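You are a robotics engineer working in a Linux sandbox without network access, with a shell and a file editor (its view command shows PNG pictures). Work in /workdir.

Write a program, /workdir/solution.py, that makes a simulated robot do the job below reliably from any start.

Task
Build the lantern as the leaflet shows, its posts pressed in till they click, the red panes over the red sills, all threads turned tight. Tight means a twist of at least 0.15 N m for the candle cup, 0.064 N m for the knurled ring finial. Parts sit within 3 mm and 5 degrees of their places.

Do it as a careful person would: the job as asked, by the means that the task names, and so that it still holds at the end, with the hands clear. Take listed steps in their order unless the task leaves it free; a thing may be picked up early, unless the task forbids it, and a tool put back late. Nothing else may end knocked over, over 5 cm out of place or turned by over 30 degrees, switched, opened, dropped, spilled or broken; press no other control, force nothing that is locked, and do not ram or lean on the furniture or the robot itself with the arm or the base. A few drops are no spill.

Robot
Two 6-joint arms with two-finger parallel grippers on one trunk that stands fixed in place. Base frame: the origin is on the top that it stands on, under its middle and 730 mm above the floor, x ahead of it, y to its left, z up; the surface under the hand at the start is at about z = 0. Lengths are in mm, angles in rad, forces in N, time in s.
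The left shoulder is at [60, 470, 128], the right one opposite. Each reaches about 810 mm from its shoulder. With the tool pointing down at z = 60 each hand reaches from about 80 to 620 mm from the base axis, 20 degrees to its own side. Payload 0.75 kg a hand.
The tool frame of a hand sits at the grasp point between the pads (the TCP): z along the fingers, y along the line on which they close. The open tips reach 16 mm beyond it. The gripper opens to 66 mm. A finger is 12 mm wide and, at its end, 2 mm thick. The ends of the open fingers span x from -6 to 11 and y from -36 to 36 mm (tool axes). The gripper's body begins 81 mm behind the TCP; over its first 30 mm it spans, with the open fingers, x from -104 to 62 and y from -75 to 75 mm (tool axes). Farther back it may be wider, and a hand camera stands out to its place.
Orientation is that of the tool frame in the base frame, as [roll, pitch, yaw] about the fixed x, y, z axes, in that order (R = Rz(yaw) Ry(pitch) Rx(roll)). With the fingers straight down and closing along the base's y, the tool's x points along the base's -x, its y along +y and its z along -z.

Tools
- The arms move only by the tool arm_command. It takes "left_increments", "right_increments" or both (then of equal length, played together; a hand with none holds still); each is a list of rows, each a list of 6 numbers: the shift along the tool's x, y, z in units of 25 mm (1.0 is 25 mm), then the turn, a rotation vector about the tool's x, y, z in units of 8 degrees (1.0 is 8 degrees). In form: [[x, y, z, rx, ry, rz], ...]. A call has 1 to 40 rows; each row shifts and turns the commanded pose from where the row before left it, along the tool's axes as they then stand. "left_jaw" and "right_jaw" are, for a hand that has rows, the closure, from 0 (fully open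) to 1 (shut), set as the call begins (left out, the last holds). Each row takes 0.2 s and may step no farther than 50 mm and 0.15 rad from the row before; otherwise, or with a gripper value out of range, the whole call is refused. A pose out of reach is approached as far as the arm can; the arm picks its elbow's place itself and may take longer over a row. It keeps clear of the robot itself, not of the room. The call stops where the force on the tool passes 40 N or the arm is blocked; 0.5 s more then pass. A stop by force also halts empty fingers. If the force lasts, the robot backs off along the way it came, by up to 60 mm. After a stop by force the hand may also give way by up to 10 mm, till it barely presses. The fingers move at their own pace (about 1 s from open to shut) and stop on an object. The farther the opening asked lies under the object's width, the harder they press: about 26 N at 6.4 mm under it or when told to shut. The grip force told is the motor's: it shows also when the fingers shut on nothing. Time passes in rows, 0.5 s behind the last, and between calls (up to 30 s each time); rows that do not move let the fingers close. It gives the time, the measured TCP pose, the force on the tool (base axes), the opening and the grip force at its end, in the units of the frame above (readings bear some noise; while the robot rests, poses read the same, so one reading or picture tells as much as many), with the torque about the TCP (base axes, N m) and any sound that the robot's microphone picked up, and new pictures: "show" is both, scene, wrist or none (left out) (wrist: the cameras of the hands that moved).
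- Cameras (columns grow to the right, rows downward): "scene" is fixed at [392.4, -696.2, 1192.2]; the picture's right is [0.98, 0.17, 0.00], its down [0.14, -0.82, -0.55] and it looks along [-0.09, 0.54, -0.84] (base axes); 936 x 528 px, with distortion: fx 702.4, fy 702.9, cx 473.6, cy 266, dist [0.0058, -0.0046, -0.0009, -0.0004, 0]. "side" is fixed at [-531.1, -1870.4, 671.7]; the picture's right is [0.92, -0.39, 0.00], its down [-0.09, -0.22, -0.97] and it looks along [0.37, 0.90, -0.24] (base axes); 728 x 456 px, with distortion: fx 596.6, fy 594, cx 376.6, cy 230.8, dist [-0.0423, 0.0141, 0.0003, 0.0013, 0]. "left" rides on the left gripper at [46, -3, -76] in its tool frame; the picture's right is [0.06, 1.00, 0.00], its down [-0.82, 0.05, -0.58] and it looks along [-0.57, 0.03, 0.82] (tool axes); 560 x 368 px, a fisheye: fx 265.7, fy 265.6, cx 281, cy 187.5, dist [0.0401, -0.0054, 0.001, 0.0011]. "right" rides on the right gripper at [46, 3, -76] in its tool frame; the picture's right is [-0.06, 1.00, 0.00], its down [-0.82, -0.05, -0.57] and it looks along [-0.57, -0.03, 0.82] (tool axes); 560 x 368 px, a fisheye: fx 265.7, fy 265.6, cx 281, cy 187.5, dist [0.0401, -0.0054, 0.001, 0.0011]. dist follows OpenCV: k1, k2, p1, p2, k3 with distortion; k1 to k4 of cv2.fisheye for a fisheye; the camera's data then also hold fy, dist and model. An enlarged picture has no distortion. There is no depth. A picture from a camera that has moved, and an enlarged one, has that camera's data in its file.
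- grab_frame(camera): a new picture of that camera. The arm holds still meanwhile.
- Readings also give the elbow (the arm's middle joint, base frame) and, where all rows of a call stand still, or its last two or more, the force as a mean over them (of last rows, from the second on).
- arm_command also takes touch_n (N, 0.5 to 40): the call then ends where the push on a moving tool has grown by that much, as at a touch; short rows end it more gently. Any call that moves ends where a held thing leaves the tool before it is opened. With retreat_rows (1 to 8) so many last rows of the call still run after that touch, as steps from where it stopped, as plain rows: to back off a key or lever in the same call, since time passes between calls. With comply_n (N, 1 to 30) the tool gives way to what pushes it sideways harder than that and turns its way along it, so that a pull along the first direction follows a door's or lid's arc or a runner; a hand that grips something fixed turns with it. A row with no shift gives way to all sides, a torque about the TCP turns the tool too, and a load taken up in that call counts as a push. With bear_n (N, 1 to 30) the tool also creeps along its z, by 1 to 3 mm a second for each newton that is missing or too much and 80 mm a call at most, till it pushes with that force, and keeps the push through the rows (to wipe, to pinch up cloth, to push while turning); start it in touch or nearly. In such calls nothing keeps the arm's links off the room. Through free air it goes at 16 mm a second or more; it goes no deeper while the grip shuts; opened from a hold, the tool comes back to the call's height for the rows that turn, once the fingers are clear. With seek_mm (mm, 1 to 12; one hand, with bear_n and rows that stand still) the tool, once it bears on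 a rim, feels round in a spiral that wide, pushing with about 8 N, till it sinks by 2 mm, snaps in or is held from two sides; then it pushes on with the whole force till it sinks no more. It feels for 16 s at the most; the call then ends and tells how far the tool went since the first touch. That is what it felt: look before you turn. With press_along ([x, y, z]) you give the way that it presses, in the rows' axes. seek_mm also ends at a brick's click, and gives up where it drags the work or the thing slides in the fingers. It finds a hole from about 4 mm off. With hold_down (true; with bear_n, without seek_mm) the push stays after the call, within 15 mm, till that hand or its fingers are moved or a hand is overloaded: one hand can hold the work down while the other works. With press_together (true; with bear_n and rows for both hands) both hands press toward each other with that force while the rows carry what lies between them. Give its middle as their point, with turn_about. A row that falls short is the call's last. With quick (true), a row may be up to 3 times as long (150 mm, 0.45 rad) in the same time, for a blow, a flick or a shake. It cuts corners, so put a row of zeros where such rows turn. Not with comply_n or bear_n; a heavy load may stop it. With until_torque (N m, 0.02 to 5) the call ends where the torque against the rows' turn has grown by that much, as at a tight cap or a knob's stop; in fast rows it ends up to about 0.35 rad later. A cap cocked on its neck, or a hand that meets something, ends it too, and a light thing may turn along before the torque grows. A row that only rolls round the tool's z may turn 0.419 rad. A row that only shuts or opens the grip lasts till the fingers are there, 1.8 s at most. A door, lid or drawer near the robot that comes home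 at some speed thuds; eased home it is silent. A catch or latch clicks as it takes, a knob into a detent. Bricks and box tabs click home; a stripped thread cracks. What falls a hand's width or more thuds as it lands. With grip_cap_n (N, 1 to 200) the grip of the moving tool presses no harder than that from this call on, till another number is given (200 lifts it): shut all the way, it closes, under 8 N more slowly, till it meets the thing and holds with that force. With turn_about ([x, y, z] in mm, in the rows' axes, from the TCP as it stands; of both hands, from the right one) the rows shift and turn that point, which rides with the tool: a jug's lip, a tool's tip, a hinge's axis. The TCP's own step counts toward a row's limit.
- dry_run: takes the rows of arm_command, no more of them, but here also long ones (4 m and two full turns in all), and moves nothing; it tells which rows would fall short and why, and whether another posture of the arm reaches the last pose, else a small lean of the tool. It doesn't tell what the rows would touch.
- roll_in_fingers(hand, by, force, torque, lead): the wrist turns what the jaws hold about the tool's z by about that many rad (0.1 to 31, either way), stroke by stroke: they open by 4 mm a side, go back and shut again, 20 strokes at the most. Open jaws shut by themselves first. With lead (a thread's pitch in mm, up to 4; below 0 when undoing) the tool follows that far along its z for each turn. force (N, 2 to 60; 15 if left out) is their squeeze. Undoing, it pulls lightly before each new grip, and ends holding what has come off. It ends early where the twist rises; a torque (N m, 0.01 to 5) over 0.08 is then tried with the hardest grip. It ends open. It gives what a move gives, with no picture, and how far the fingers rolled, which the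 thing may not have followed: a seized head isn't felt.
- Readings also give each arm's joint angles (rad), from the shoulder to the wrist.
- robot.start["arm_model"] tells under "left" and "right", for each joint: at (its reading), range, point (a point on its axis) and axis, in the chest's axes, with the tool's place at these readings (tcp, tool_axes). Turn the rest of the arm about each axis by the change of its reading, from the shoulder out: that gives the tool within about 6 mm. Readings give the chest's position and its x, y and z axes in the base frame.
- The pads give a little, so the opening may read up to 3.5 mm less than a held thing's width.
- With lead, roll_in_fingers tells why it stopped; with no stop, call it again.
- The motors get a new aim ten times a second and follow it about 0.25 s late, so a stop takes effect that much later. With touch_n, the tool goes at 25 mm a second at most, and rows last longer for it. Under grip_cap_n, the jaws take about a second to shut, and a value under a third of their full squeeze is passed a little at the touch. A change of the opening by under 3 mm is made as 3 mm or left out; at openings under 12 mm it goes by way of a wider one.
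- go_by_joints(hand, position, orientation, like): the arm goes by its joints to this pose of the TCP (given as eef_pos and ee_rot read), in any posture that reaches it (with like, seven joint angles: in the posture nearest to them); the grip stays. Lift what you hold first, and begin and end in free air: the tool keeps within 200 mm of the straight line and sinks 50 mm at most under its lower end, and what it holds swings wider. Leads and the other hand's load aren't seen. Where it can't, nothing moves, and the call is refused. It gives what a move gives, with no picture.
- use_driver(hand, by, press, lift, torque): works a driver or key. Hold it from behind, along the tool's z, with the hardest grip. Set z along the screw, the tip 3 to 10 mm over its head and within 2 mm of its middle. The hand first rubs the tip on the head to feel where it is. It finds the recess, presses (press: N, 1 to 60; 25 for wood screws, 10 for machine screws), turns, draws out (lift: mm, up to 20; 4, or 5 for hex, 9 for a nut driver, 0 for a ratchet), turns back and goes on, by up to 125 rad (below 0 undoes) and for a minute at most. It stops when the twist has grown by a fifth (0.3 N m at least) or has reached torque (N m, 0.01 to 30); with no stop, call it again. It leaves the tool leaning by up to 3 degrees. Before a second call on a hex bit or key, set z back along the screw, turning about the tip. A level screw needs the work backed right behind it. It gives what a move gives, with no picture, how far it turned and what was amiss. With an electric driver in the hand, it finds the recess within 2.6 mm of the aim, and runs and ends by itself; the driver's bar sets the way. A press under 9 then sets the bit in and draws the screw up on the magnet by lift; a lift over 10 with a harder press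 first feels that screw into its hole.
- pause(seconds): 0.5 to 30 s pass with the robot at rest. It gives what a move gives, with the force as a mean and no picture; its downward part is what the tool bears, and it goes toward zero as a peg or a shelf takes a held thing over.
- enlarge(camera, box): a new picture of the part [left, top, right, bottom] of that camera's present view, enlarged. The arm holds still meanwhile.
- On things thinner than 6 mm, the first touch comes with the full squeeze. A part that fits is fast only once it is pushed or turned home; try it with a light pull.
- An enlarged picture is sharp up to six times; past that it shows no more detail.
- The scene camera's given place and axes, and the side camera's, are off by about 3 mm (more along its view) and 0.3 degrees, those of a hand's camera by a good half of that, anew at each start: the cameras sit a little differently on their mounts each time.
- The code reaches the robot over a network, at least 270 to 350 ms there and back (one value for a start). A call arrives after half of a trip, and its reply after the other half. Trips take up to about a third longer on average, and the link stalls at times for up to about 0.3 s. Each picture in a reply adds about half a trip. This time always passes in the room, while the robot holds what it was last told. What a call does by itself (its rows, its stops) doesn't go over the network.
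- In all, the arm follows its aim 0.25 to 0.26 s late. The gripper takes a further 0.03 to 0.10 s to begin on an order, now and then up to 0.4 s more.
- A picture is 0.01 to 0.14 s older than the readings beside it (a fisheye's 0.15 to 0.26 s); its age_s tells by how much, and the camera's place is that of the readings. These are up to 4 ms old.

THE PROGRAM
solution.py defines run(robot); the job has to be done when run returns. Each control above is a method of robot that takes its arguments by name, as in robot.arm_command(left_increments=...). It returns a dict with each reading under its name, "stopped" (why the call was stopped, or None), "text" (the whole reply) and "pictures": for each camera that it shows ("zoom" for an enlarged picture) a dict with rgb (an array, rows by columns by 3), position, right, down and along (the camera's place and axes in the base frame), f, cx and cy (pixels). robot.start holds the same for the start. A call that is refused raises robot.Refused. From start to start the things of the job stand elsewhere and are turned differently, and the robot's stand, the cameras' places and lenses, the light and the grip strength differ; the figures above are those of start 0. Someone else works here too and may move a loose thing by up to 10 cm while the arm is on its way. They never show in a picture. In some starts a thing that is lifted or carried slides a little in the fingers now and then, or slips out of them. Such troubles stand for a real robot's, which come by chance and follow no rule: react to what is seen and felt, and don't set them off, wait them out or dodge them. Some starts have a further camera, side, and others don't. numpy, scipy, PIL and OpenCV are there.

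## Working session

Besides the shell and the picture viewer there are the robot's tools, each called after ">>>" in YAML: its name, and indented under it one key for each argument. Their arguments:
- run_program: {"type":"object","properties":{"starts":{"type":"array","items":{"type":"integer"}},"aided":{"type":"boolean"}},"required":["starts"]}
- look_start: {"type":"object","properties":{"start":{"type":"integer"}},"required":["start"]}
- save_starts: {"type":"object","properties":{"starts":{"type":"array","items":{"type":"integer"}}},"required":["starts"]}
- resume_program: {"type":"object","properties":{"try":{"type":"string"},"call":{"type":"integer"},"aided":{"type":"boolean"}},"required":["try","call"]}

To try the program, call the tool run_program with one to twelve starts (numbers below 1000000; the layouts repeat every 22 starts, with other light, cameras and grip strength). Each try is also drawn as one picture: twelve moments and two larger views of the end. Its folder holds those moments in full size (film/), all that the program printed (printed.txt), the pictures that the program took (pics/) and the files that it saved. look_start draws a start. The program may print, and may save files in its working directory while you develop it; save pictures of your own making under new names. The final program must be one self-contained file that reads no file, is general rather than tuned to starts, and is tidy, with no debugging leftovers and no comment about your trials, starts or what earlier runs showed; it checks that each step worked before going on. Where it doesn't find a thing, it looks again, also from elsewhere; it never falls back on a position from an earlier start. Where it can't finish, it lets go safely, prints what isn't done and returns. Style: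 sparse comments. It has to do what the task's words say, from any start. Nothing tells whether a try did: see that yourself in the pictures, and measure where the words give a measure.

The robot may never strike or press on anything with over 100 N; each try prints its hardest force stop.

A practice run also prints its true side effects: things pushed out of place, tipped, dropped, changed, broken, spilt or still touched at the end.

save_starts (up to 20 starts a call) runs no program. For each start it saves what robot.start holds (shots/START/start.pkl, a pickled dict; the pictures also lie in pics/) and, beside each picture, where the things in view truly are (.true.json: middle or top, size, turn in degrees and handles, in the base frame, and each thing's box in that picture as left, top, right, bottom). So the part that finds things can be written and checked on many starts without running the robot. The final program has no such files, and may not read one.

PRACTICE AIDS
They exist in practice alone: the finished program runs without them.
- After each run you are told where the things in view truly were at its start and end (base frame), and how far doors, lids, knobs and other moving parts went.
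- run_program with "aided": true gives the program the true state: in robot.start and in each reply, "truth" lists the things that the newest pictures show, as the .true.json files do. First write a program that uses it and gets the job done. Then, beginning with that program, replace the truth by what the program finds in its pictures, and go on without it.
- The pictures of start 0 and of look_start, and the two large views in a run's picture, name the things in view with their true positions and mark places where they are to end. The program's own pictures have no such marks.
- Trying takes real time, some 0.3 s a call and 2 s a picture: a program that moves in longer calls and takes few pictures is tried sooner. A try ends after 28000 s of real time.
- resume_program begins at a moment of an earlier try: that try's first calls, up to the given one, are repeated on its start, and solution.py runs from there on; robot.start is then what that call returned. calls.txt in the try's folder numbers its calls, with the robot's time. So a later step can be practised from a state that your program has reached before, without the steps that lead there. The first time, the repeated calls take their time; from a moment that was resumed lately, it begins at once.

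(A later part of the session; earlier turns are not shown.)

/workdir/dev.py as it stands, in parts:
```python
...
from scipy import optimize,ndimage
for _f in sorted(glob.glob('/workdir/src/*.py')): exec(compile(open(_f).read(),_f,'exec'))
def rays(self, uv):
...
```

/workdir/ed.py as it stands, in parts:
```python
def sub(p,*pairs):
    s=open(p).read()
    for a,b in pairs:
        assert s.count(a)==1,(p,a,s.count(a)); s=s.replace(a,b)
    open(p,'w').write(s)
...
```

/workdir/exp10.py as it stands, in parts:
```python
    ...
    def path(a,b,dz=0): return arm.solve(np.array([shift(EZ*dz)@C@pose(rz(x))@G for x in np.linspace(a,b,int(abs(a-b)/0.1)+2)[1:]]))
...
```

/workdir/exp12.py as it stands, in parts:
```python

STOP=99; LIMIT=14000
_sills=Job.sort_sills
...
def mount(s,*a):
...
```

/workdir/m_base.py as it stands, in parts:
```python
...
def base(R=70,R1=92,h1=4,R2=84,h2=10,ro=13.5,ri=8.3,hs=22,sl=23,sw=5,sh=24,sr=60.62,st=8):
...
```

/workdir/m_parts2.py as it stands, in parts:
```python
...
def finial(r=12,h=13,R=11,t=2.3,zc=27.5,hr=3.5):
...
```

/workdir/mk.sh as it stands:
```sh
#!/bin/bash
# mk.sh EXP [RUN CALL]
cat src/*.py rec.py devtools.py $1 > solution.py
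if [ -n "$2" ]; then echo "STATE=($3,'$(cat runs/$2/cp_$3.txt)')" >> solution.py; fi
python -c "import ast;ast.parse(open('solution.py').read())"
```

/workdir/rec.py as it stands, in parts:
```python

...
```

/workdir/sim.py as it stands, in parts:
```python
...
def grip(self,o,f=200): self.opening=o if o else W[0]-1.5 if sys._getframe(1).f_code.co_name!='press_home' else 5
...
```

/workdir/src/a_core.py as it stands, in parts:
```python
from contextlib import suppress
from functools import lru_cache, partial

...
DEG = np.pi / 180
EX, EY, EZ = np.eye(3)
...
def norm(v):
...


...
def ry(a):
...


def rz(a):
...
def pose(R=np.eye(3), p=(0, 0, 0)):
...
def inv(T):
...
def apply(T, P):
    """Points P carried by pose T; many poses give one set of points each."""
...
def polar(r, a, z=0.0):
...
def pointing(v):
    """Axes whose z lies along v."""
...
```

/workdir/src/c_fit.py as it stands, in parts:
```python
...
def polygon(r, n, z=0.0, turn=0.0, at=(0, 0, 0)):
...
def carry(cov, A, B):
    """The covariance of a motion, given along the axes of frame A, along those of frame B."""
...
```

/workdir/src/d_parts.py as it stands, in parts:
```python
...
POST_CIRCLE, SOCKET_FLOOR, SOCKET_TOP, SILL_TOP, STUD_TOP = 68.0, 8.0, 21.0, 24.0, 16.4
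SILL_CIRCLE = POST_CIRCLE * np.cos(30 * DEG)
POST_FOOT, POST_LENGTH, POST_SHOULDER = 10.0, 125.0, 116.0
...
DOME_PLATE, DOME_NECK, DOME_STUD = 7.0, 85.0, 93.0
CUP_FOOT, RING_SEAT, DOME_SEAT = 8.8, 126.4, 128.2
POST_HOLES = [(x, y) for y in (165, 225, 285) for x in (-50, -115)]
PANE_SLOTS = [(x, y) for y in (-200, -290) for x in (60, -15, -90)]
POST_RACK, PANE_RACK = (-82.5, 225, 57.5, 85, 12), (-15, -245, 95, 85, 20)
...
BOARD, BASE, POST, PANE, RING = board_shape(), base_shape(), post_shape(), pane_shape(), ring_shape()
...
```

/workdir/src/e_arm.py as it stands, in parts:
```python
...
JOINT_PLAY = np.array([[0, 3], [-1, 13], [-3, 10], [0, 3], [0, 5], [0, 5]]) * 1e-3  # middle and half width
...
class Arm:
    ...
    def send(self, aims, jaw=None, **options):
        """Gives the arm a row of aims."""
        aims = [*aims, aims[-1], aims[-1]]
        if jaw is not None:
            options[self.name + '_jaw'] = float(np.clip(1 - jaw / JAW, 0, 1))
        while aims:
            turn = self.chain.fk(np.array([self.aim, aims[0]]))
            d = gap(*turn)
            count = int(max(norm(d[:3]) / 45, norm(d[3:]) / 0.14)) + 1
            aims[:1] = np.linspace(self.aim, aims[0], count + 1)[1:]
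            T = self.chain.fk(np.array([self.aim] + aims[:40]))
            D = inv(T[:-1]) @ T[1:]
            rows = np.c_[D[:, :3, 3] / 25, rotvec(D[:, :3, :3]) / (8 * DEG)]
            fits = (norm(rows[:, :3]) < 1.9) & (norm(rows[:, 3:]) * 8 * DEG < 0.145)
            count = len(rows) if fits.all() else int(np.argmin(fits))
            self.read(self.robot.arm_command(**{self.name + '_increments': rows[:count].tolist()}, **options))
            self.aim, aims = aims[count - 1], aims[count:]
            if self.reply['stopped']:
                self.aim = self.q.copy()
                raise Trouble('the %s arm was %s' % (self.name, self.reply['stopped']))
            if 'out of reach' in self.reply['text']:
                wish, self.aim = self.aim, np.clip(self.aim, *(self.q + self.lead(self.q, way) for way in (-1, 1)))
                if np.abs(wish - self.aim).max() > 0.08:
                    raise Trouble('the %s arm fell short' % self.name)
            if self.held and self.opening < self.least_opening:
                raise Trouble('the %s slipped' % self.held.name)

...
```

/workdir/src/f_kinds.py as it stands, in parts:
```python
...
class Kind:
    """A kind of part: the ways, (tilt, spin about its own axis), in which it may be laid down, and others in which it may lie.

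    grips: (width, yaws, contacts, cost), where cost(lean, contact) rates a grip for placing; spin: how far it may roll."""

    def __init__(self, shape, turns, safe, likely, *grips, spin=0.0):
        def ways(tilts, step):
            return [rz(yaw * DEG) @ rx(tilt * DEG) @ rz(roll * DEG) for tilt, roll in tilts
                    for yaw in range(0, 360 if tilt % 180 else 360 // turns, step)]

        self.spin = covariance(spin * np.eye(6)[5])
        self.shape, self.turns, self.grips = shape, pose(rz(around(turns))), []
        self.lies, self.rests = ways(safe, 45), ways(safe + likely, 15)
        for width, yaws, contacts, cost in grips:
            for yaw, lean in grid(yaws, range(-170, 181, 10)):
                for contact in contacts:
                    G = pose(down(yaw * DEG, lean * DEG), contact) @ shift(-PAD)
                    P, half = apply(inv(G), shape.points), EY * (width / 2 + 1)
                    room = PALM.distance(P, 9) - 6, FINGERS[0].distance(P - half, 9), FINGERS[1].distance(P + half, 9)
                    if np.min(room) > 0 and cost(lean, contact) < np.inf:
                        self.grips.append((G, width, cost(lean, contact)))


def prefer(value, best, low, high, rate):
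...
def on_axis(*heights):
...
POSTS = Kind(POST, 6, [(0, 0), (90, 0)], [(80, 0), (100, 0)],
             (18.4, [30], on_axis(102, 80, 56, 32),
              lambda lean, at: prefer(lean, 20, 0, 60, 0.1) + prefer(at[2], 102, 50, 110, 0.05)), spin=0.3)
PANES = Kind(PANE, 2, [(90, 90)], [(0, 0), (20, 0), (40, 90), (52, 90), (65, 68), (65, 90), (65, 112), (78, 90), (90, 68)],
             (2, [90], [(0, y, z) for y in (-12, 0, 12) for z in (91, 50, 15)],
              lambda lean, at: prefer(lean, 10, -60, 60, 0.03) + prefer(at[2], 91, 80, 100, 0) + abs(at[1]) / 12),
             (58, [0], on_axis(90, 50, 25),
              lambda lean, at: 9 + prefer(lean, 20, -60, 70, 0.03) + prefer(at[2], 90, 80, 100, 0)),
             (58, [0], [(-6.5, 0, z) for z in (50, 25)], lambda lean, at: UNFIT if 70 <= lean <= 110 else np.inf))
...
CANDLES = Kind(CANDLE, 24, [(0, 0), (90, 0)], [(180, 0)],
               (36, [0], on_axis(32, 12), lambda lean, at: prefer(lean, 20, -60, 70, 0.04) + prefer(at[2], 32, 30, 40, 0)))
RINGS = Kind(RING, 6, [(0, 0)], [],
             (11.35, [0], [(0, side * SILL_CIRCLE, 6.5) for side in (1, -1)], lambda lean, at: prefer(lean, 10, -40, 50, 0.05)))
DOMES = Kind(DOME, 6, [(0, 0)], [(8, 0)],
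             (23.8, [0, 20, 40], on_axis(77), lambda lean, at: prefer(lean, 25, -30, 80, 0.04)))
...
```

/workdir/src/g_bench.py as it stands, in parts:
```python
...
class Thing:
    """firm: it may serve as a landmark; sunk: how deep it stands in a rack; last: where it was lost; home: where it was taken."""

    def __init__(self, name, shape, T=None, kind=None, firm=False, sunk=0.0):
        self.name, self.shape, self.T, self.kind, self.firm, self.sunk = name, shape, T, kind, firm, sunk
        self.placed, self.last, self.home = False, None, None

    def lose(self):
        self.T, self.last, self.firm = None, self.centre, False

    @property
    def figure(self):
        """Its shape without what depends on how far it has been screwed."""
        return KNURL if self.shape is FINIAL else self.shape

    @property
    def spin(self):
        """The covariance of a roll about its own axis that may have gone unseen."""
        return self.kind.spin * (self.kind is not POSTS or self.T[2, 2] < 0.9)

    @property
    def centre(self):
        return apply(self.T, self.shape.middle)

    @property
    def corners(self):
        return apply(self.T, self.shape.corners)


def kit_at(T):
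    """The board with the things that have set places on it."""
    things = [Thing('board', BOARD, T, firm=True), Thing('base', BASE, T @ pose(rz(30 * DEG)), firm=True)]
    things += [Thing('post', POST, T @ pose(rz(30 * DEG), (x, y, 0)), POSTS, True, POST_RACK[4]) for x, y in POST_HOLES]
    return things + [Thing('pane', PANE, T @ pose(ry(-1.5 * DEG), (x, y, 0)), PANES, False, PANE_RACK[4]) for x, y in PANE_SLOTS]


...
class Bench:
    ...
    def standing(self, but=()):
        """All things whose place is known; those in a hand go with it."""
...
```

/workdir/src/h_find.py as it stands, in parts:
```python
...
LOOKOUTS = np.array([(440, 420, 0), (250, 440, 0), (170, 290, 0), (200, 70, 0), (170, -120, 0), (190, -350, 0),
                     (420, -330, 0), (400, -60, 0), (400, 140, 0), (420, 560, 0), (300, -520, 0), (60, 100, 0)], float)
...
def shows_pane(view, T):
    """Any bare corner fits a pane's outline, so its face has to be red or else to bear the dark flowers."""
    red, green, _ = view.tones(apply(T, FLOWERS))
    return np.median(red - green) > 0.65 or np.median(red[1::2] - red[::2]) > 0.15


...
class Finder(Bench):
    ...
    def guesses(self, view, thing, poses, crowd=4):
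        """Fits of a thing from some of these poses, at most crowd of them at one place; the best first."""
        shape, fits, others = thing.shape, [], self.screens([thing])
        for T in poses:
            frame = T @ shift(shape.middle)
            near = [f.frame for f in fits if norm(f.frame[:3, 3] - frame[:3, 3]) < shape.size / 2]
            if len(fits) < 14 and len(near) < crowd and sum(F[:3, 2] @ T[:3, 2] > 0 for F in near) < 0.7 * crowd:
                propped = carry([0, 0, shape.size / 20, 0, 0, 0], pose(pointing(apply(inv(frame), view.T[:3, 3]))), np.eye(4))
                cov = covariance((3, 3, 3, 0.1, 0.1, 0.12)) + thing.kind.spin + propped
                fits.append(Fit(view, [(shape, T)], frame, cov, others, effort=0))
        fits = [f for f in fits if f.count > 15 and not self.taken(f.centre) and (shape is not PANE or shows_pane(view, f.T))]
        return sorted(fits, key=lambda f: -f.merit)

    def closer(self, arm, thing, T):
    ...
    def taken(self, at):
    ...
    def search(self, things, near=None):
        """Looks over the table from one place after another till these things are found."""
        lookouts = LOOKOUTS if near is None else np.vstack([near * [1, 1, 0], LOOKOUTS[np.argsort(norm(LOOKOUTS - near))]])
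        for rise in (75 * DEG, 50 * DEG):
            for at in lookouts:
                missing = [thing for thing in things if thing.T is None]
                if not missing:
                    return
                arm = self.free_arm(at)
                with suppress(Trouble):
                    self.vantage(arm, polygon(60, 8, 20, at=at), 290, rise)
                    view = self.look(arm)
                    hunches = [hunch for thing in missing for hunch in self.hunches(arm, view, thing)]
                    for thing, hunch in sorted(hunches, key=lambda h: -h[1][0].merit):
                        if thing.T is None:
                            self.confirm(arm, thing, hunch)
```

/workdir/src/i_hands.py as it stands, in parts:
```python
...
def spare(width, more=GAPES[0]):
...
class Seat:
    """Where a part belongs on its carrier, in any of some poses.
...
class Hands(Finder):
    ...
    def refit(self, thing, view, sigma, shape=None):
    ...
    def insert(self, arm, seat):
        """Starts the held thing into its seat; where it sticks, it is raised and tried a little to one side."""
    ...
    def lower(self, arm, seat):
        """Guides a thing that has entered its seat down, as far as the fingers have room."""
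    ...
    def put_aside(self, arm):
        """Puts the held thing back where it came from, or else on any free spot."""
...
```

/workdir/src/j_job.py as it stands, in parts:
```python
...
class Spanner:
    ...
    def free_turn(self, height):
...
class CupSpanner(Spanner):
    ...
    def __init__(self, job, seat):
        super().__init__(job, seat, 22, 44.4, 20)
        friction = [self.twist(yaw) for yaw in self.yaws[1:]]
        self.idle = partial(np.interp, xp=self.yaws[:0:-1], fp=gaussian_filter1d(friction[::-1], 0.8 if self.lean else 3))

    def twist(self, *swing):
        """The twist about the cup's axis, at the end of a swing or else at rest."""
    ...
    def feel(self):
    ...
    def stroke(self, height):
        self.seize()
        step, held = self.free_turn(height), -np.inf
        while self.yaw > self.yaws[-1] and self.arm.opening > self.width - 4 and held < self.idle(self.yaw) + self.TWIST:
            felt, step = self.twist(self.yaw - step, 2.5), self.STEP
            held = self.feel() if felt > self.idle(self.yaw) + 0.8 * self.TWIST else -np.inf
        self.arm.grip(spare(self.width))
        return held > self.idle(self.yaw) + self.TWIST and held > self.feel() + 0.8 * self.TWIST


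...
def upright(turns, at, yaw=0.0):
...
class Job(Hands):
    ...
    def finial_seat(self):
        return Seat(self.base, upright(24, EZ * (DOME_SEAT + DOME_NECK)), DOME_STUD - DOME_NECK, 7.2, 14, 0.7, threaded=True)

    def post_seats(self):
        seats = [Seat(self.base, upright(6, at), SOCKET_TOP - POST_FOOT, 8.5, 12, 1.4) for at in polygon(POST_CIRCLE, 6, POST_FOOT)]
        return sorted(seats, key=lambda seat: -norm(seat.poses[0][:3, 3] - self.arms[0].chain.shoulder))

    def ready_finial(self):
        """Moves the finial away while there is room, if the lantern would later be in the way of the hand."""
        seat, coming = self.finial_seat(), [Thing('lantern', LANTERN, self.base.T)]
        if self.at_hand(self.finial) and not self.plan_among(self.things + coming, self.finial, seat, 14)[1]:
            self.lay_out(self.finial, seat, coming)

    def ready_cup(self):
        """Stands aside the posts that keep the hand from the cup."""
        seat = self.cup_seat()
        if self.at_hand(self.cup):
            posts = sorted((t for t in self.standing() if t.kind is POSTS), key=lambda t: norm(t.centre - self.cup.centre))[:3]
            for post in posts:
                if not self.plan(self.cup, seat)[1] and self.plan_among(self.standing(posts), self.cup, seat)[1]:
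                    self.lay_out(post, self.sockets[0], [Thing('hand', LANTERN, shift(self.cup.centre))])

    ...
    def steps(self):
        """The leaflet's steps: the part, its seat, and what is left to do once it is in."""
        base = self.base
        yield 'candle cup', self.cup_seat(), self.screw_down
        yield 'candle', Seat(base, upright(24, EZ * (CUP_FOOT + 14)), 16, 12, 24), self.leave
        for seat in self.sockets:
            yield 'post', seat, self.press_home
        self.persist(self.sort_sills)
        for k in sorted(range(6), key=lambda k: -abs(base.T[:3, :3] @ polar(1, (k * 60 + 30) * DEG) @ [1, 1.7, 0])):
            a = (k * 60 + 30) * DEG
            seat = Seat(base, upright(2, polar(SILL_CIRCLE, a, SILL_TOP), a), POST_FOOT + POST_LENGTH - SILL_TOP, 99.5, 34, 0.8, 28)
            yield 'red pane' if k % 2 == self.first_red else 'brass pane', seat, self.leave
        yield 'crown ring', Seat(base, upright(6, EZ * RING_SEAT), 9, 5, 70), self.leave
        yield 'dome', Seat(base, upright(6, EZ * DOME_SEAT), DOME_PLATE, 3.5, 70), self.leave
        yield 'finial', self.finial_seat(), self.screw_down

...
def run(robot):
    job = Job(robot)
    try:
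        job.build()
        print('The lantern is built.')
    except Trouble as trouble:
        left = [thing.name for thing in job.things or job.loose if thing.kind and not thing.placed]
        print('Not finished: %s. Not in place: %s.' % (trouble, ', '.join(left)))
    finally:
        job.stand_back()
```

```bash
cd /workdir && cat ed.py && cat > /tmp/e.py <<'EOF'
import sys; sys.path.insert(0,'/workdir')
from ed import *
sub('src/a_core.py',("from contextlib import suppress\n",'''"""Builds the lantern: candle cup, candle, posts, panes, crown ring, dome, finial.

Parts are found by fitting edge models to the pictures of the hands' cameras, which also tell where the soft arms
truly are. One hand carries a part while the other one watches it go in, and each part is checked in its place.
"""
from contextlib import suppress
'''))
sub('src/f_kinds.py',('''    """A kind of part: the ways, (tilt, spin about its own axis), in which it may be laid down, and others in which it may lie.

    grips: (width, yaws, contacts, cost), where cost(lean, contact) rates a grip for placing; spin: how far it may roll."""
''','''    """A kind of part: the ways, (tilt, roll), in which it may be laid down, and others in which it may lie.

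    grips: (width, yaws, contacts, cost), where cost(lean, contact) rates a grip for placing.
    spin: how far it may roll unseen."""
'''),
('''             (11.35, [0], [(0, side * SILL_CIRCLE, 6.5) for side in (1, -1)], lambda lean, at: prefer(lean, 10, -40, 50, 0.05)))''',
 '''             (11.35, [0], [(0, side * SILL_CIRCLE, 6.5) for side in (1, -1)],
              lambda lean, at: prefer(lean, 10, -40, 50, 0.05)))'''),
('''               (36, [0], on_axis(32, 12), lambda lean, at: prefer(lean, 20, -60, 70, 0.04) + prefer(at[2], 32, 30, 40, 0)))''',
 '''               (36, [0], on_axis(32, 12),
                lambda lean, at: prefer(lean, 20, -60, 70, 0.04) + prefer(at[2], 32, 30, 40, 0)))'''))
sub('src/g_bench.py',('''    """firm: it may serve as a landmark; sunk: how deep it stands in a rack; last: where it was lost; home: where it was taken."""
''','''    """A thing at pose T, if that is known.

    firm: it may serve as a landmark; sunk: how deep it stands in a rack;
    last: where it was lost; home: where it was taken from."""
'''),
('''    things += [Thing('post', POST, T @ pose(rz(30 * DEG), (x, y, 0)), POSTS, True, POST_RACK[4]) for x, y in POST_HOLES]
    return things + [Thing('pane', PANE, T @ pose(ry(-1.5 * DEG), (x, y, 0)), PANES, False, PANE_RACK[4]) for x, y in PANE_SLOTS]
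''','''    for x, y in POST_HOLES:
        things.append(Thing('post', POST, T @ pose(rz(30 * DEG), (x, y, 0)), POSTS, True, POST_RACK[4]))
    for x, y in PANE_SLOTS:
        things.append(Thing('pane', PANE, T @ pose(ry(-1.5 * DEG), (x, y, 0)), PANES, False, PANE_RACK[4]))
    return things
'''))
sub('src/h_find.py',("np.median(red[1::2] - red[::2]) > 0.15","np.median(red[1::2] - red[::2]) > 0.07"),
('''                propped = carry([0, 0, shape.size / 20, 0, 0, 0], pose(pointing(apply(inv(frame), view.T[:3, 3]))), np.eye(4))
''','''                sight = pose(pointing(apply(inv(frame), view.T[:3, 3])))
                propped = carry([0, 0, shape.size / 20, 0, 0, 0], sight, np.eye(4))
'''),
('''        fits = [f for f in fits if f.count > 15 and not self.taken(f.centre) and (shape is not PANE or shows_pane(view, f.T))]
        return sorted(fits, key=lambda f: -f.merit)
''','''        fits = [f for f in fits if f.count > 15 and not self.taken(f.centre)]
        return sorted((f for f in fits if shape is not PANE or shows_pane(view, f.T)), key=lambda f: -f.merit)
'''))
sub('src/j_job.py',('''        return Seat(self.base, upright(24, EZ * (DOME_SEAT + DOME_NECK)), DOME_STUD - DOME_NECK, 7.2, 14, 0.7, threaded=True)
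''','''        poses = upright(24, EZ * (DOME_SEAT + DOME_NECK))
        return Seat(self.base, poses, DOME_STUD - DOME_NECK, 7.2, 14, 0.7, threaded=True)
'''),
('''        seats = [Seat(self.base, upright(6, at), SOCKET_TOP - POST_FOOT, 8.5, 12, 1.4) for at in polygon(POST_CIRCLE, 6, POST_FOOT)]
        return sorted(seats, key=lambda seat: -norm(seat.poses[0][:3, 3] - self.arms[0].chain.shoulder))
''','''        seats = [Seat(self.base, upright(6, at), SOCKET_TOP - POST_FOOT, 8.5, 12, 1.4)
                 for at in polygon(POST_CIRCLE, 6, POST_FOOT)]
        return sorted(seats, key=lambda seat: -norm(seat.poses[0][:3, 3] - self.arms[0].chain.shoulder))

    def pane_seat(self, side):
        a = (side * 60 + 30) * DEG
        poses = upright(2, polar(SILL_CIRCLE, a, SILL_TOP), a)
        return Seat(self.base, poses, POST_FOOT + POST_LENGTH - SILL_TOP, 99.5, 34, 0.8, 28)
'''),
('''            posts = sorted((t for t in self.standing() if t.kind is POSTS), key=lambda t: norm(t.centre - self.cup.centre))[:3]
''','''            posts = [t for t in self.standing() if t.kind is POSTS]
            posts = sorted(posts, key=lambda t: norm(t.centre - self.cup.centre))[:3]
'''),
('''        for k in sorted(range(6), key=lambda k: -abs(base.T[:3, :3] @ polar(1, (k * 60 + 30) * DEG) @ [1, 1.7, 0])):
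            a = (k * 60 + 30) * DEG
            seat = Seat(base, upright(2, polar(SILL_CIRCLE, a, SILL_TOP), a), POST_FOOT + POST_LENGTH - SILL_TOP, 99.5, 34, 0.8, 28)
            yield 'red pane' if k % 2 == self.first_red else 'brass pane', seat, self.leave
''','''        for side in sorted(range(6), key=lambda k: -abs(base.T[:3, :3] @ polar(1, (k * 60 + 30) * DEG) @ [1, 1.7, 0])):
            yield 'red pane' if side % 2 == self.first_red else 'brass pane', self.pane_seat(side), self.leave
'''),
("            with suppress(Trouble):\n                if arm.held:\n                    self.put_aside(arm)","            with suppress(Trouble, self.robot.Refused):\n                if arm.held:\n                    self.put_aside(arm)"),
("    except Trouble as trouble:\n","    except (Trouble, robot.Refused) as trouble:\n"))
EOF
python /tmp/e.py; awk 'length>120 {print FILENAME": "FNR": "length": "$0}' src/*.py
```

```text
def sub(p,*pairs):
    s=open(p).read()
    for a,b in pairs:
        assert s.count(a)==1,(p,a,s.count(a)); s=s.replace(a,b)
    open(p,'w').write(s)
def between(p,a,b,new):
    s=open(p).read(); i=s.index(a); j=s.index(b,i) if b else len(s); open(p,'w').write(s[:i]+new+s[j:])
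src/c_fit.py: 79: 122:         c0, c1 = ((r + s * (eye[2] - z)) / np.maximum(np.hypot(ex, ey), 1e-6) for r, z, s in ((r0, z0, s0), (r1, z1, s1)))
src/c_fit.py: 138: 123:     xx, yy, xy = (cv2.GaussianBlur(np.einsum('ijk,ijk->ij', a, b), (0, 0), 0.8) for a, b in ((gx, gx), (gy, gy), (gx, gy)))
src/e_arm.py: 81: 123:         self.aim, self.play, self.play_doubt = self.q.copy(), JOINT_PLAY.copy(), np.eye(2) * np.full((6, 1, 1), 0.003 ** 2)
src/f_kinds.py: 43: 123: PANES = Kind(PANE, 2, [(90, 90)], [(0, 0), (20, 0), (40, 90), (52, 90), (65, 68), (65, 90), (65, 112), (78, 90), (90, 68)],
src/g_bench.py: 15: 123:     [(0, 34, -30, 42), (-3, 34, -83, 58), (42, 13, -120, 46), (-84, 41, -123, 17)], [(36, 24, 54, 65), (-19, 31, 57, 72)]))
src/h_find.py: 56: 122:         """Poses in which a thing may rest within squares round some places; those that suit a picture best come first."""
src/h_find.py: 131: 123:         lookouts = LOOKOUTS if near is None else np.vstack([near * [1, 1, 0], LOOKOUTS[np.argsort(norm(LOOKOUTS - near))]])
src/i_hands.py: 17: 123:     Coming down, the part meets it at height depth, is caught below height entry, and is let go at height drop or lower."""
src/i_hands.py: 344: 121:         """Takes a fallen pane any way it can be taken, and passes it from hand to hand till the grip serves its seat."""
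src/j_job.py: 13: 125:         self.job, self.seat, self.thing, self.height, self.width, self.squeeze = job, seat, seat.part, height, width, squeeze
src/j_job.py: 43: 123:         fit = self.job.refit(self.thing, self.view, [0.7 * sigma, 0.7 * sigma, sigma, 0.01, 0.01, 0.01], self.thing.figure)
src/j_job.py: 88: 122:         self.idle = partial(np.interp, xp=self.yaws[:0:-1], fp=gaussian_filter1d(friction[::-1], 0.8 if self.lean else 3))
src/j_job.py: 104: 121:         while self.yaw > self.yaws[-1] and self.arm.opening > self.width - 4 and held < self.idle(self.yaw) + self.TWIST:
src/j_job.py: 248: 122:         """How clearly a thing is seen in or near a seat, if at all; its pose is noted. An arm that is named stays put."""
```

```bash
cd /workdir && cat > /tmp/e.py <<'EOF'
import sys; sys.path.insert(0,'/workdir')
from ed import *
sub('src/c_fit.py',('''        c0, c1 = ((r + s * (eye[2] - z)) / np.maximum(np.hypot(ex, ey), 1e-6) for r, z, s in ((r0, z0, s0), (r1, z1, s1)))
''','''        away = np.maximum(np.hypot(ex, ey), 1e-6)
        c0, c1 = (r0 + s0 * (eye[2] - z0)) / away, (r1 + s1 * (eye[2] - z1)) / away
'''),
('''    xx, yy, xy = (cv2.GaussianBlur(np.einsum('ijk,ijk->ij', a, b), (0, 0), 0.8) for a, b in ((gx, gx), (gy, gy), (gx, gy)))
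''','''    xx, yy, xy = (cv2.GaussianBlur(np.einsum('ijk,ijk->ij', a, b), (0, 0), 0.8)
                  for a, b in ((gx, gx), (gy, gy), (gx, gy)))
'''))
sub('src/e_arm.py',('''        self.aim, self.play, self.play_doubt = self.q.copy(), JOINT_PLAY.copy(), np.eye(2) * np.full((6, 1, 1), 0.003 ** 2)
''','''        self.aim = self.q.copy()
        self.play, self.play_doubt = JOINT_PLAY.copy(), np.eye(2) * np.full((6, 1, 1), 0.003 ** 2)
'''))
sub('src/f_kinds.py',("PANES = Kind(PANE, 2, [(90, 90)], [(0, 0)","PANES = Kind(PANE, 2, [(90, 90)],\n             [(0, 0)"))
sub('src/g_bench.py',("(-84, 41, -123, 17)], [(36, 24","(-84, 41, -123, 17)],\n    [(36, 24"))
sub('src/h_find.py',("; those that suit a picture best come first.","; those that best suit a picture first."),
('''        lookouts = LOOKOUTS if near is None else np.vstack([near * [1, 1, 0], LOOKOUTS[np.argsort(norm(LOOKOUTS - near))]])
''','''        lookouts = LOOKOUTS if near is None else [near * [1, 1, 0], *LOOKOUTS[np.argsort(norm(LOOKOUTS - near))]]
'''))
sub('src/i_hands.py',("Coming down, the part meets it at height depth, is caught below height entry, and is let go at height drop or lower.","Coming down, the part meets it at height depth, is caught below entry, and is let go at drop or lower."),
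("Takes a fallen pane any way it can be taken, and passes","Takes a fallen pane any way it can, and passes"))
sub('src/j_job.py',('''        self.job, self.seat, self.thing, self.height, self.width, self.squeeze = job, seat, seat.part, height, width, squeeze
''','''        self.job, self.seat, self.thing = job, seat, seat.part
        self.height, self.width, self.squeeze = height, width, squeeze
'''),
('''        fit = self.job.refit(self.thing, self.view, [0.7 * sigma, 0.7 * sigma, sigma, 0.01, 0.01, 0.01], self.thing.figure)
''','''        spread = [0.7 * sigma, 0.7 * sigma, sigma, 0.01, 0.01, 0.01]
        fit = self.job.refit(self.thing, self.view, spread, self.thing.figure)
'''),
('''        friction = [self.twist(yaw) for yaw in self.yaws[1:]]
        self.idle = partial(np.interp, xp=self.yaws[:0:-1], fp=gaussian_filter1d(friction[::-1], 0.8 if self.lean else 3))
''','''        friction = gaussian_filter1d([self.twist(yaw) for yaw in self.yaws[1:]], 0.8 if self.lean else 3)
        self.idle = partial(np.interp, xp=self.yaws[:0:-1], fp=friction[::-1])
'''),
('''        step, held = self.free_turn(height), -np.inf
        while self.yaw > self.yaws[-1] and self.arm.opening > self.width - 4 and held < self.idle(self.yaw) + self.TWIST:
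            felt, step = self.twist(self.yaw - step, 2.5), self.STEP
            held = self.feel() if felt > self.idle(self.yaw) + 0.8 * self.TWIST else -np.inf
        self.arm.grip(spare(self.width))
        return held > self.idle(self.yaw) + self.TWIST and held > self.feel() + 0.8 * self.TWIST
''','''        step, held, fast = self.free_turn(height), -np.inf, False
        while self.yaw > self.yaws[-1] and self.arm.opening > self.width - 4 and not fast:
            felt, step = self.twist(self.yaw - step, 2.5), self.STEP
            held = self.feel() if felt > self.idle(self.yaw) + 0.8 * self.TWIST else -np.inf
            fast = held > self.idle(self.yaw) + self.TWIST
        self.arm.grip(spare(self.width))
        return fast and held > self.feel() + 0.8 * self.TWIST
'''),
("How clearly a thing is seen in or near a seat, if at all; its pose is noted. An arm that is named stays put.","How clearly a thing is seen in or near a seat, if at all; its pose is noted. A named arm stays put."))
EOF
python /tmp/e.py; awk 'length>120 {print FILENAME": "FNR": "length": "$0}' src/*.py; cat src/*.py > /tmp/s.py; python -m pyflakes /tmp/s.py 2>&1 | head; export OMP_NUM_THREADS=1 OPENBLAS_NUM_THREADS=1; (timeout 550 python sim.py 3 6 7 8 11 > /tmp/o1.txt 2>&1 &) ; timeout 550 python sim.py 15 17 19 20 10 2>&1 | tail; sleep 20; cat /tmp/o1.txt; cat t21.py | head -40
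```

```text
python3.13: No module named pyflakes
15 l100 @[194. -14.  14.  -0.] 60s|l20....... (l0/4.8)|r70...|l20...|l20...|l20...|l20...|l20...|l20...|l40.... v0|l60.... v11|r30.... v0|r60.... v11|r40.... v0|r50.... v6|l0...|l20...|r80....... (l30/2.4) (l20 [ 0.3 -0.4 -2.1]) 97s
17 5s|l0....... (l0/4.8)|r50...|l20...|l20...|l20...|l20...|l20...|l20...|l40.... v0|l60.... v11|r30.... v0|r50.... v6|r30.... v0|r50.... v6|l0...|l20...|r60....... (l30/2.4) (l20 [ 0.3 -0.4 -2.1]) 43s
19 l100 @[150. -80.  14.  -0.] 53s|l10....... (l0/4.8)|r30...|l20...|l20...|l20...|l20...|l20...|l20...|l30.... v0|l50.... v11|r30.... v0|r60.... v11|r30.... v0|r50.... v6|l0...|l20...|r70....... (l30/2.6) (l10 [ 0.3 -0.4 -2. ]) 101s
20 7s|l20....... (l0/4.8)|r20...|l20...|l20...|l20...|l20...|l20...|l30...|l40.... v0|l60.... v13|r30.... v0|r60.... v11|r30.... v0|r50...... v6|l0...|l20...|l80........ (l30/2.4) (l20 [ 0.3 -0.4 -2.1]) 53s
10 7s|l10....... (l0/4.8)|r30...|l20...|l20...|l20...|l20...|l20...|l20...|l30...... v0|l50.... v6|l40.... v0|r60.... v11|r40.... v0|r60.... v11|l0...|l20...|l90........ (l20/2.8) (l10 [ 0.3 -0.4 -2. ]) 40s
 3 2s|l20...... (r0/4.8)|r30......|r40...|l30...|l20...|l20...|l20...|l20...|r30.... v0|l50.... v6|r20.... v0|r40.... v0|r20.... v0|r40.... v0|l10...|l30...|r80........ (r40/2.2) (r20 [ 0.3  0.4 -2.2]) 35s
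 6 3s|l30....... (l0/4.8)|r70...|l20...|l20...|l20...|l20...|l20...|l30...|l40.... v0|l60.... v16|r30.... v0|r50.... v6|r30.... v0|r40...... v0|l0...|l20...|r90....... (l40/2.6) (l20 [ 0.3 -0.4 -2.1]) 45s
 7 l20 @[150. -60.  -0.   1.] 7s|l10....... (l0/4.8)|r20...|l20...|l20...|l20...|l20...|l20...|l20...|l40.... v0|l60.... v11|r30.... v0|r60.... v11|r40.... v0|r50.... v6|l0...|l20...|l60....... (l30/2.4) (l20 [ 0.3 -0.4 -2.1]) 43s
 8 l100 @[194. -14.  14.  -0.] 63s|l10....... (l0/4.8)|r70...|l20...|l20...|l20...|l20...|l20...|l30...|l40.... v0|l60.... v11|r40.... v0|r60.... v11|r40.... v0|r60.... v11|l0...|l20...|r80....... (l20/2.4) (l10 [ 0.3 -0.4 -2. ]) 114s
from t16 import *
G=grid([0],range(-15,16,3),range(15,86,3))
def feat(v,T,j,th):
    P=apply(T,G); P=P[j.in_sight(v,P,[th])]
    if len(P)<200 or abs(unit(P.mean(0)-v.T[:3,3])@T[:3,0])<.3: return
    r,g,b=v.tones(apply(T,FLOWERS)); return np.median(r-g),np.median(r[1::2]-r[::2])
    u,w=np.rint(v.project(P)).astype(int).T; r,g,b=np.log(v.rgb[w,u]+10.).T
    return np.median(r-g),np.ptp(np.percentile(r,(12,70)))
R={'red pane':[],'brass pane':[],'ghost':[]}
for run in sys.argv[1:]:
    for n,v in views(run).items():
        j,th=job_at(v,PANES)
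        for t in v.things:
            if t.name in R and not t.placed and abs(t.centre[2]-60)<3 and n%3==0 and norm(t.centre-v.T[:3,3])<450:
                f=feat(v,t.T,j,t)
                if f: R[t.name].append(f)
        for s,U,sc in v.fits[:1]:
            f=s is PANE and v.zoom and run!='026_start76' and feat(v,U,j,next((t for t in v.things if t.shape is PANE and norm(t.T[:3,3]-U[:3,3])<20),th))
            if f and f[0]<.7: R.setdefault('zoom brass',[]).append(f)
        if run=='026_start76' and (533<n<616 or 703<n<830):
            for s,U,sc in v.fits:
                f=s is PANE and feat(v,U,j,th)
                if f: R['ghost'].append(f)
for k,v in R.items():
    if v: print(k,len(v),np.percentile(v,[0,2,10,50,90,100],axis=0).T)
```

```bash
cd /workdir && cat /tmp/o1.txt | tail -1; cp -r src old/src027 && ./mk.sh exp12.py && wc -l solution.py
```

```text
 8 l100 @[194. -14.  14.  -0.] 63s|l10....... (l0/4.8)|r70...|l20...|l20...|l20...|l20...|l20...|l30...|l40.... v0|l60.... v11|r40.... v0|r60.... v11|r40.... v0|r60.... v11|l0...|l20...|r80....... (l20/2.4) (l10 [ 0.3 -0.4 -2. ]) 114s
2386 solution.py
```

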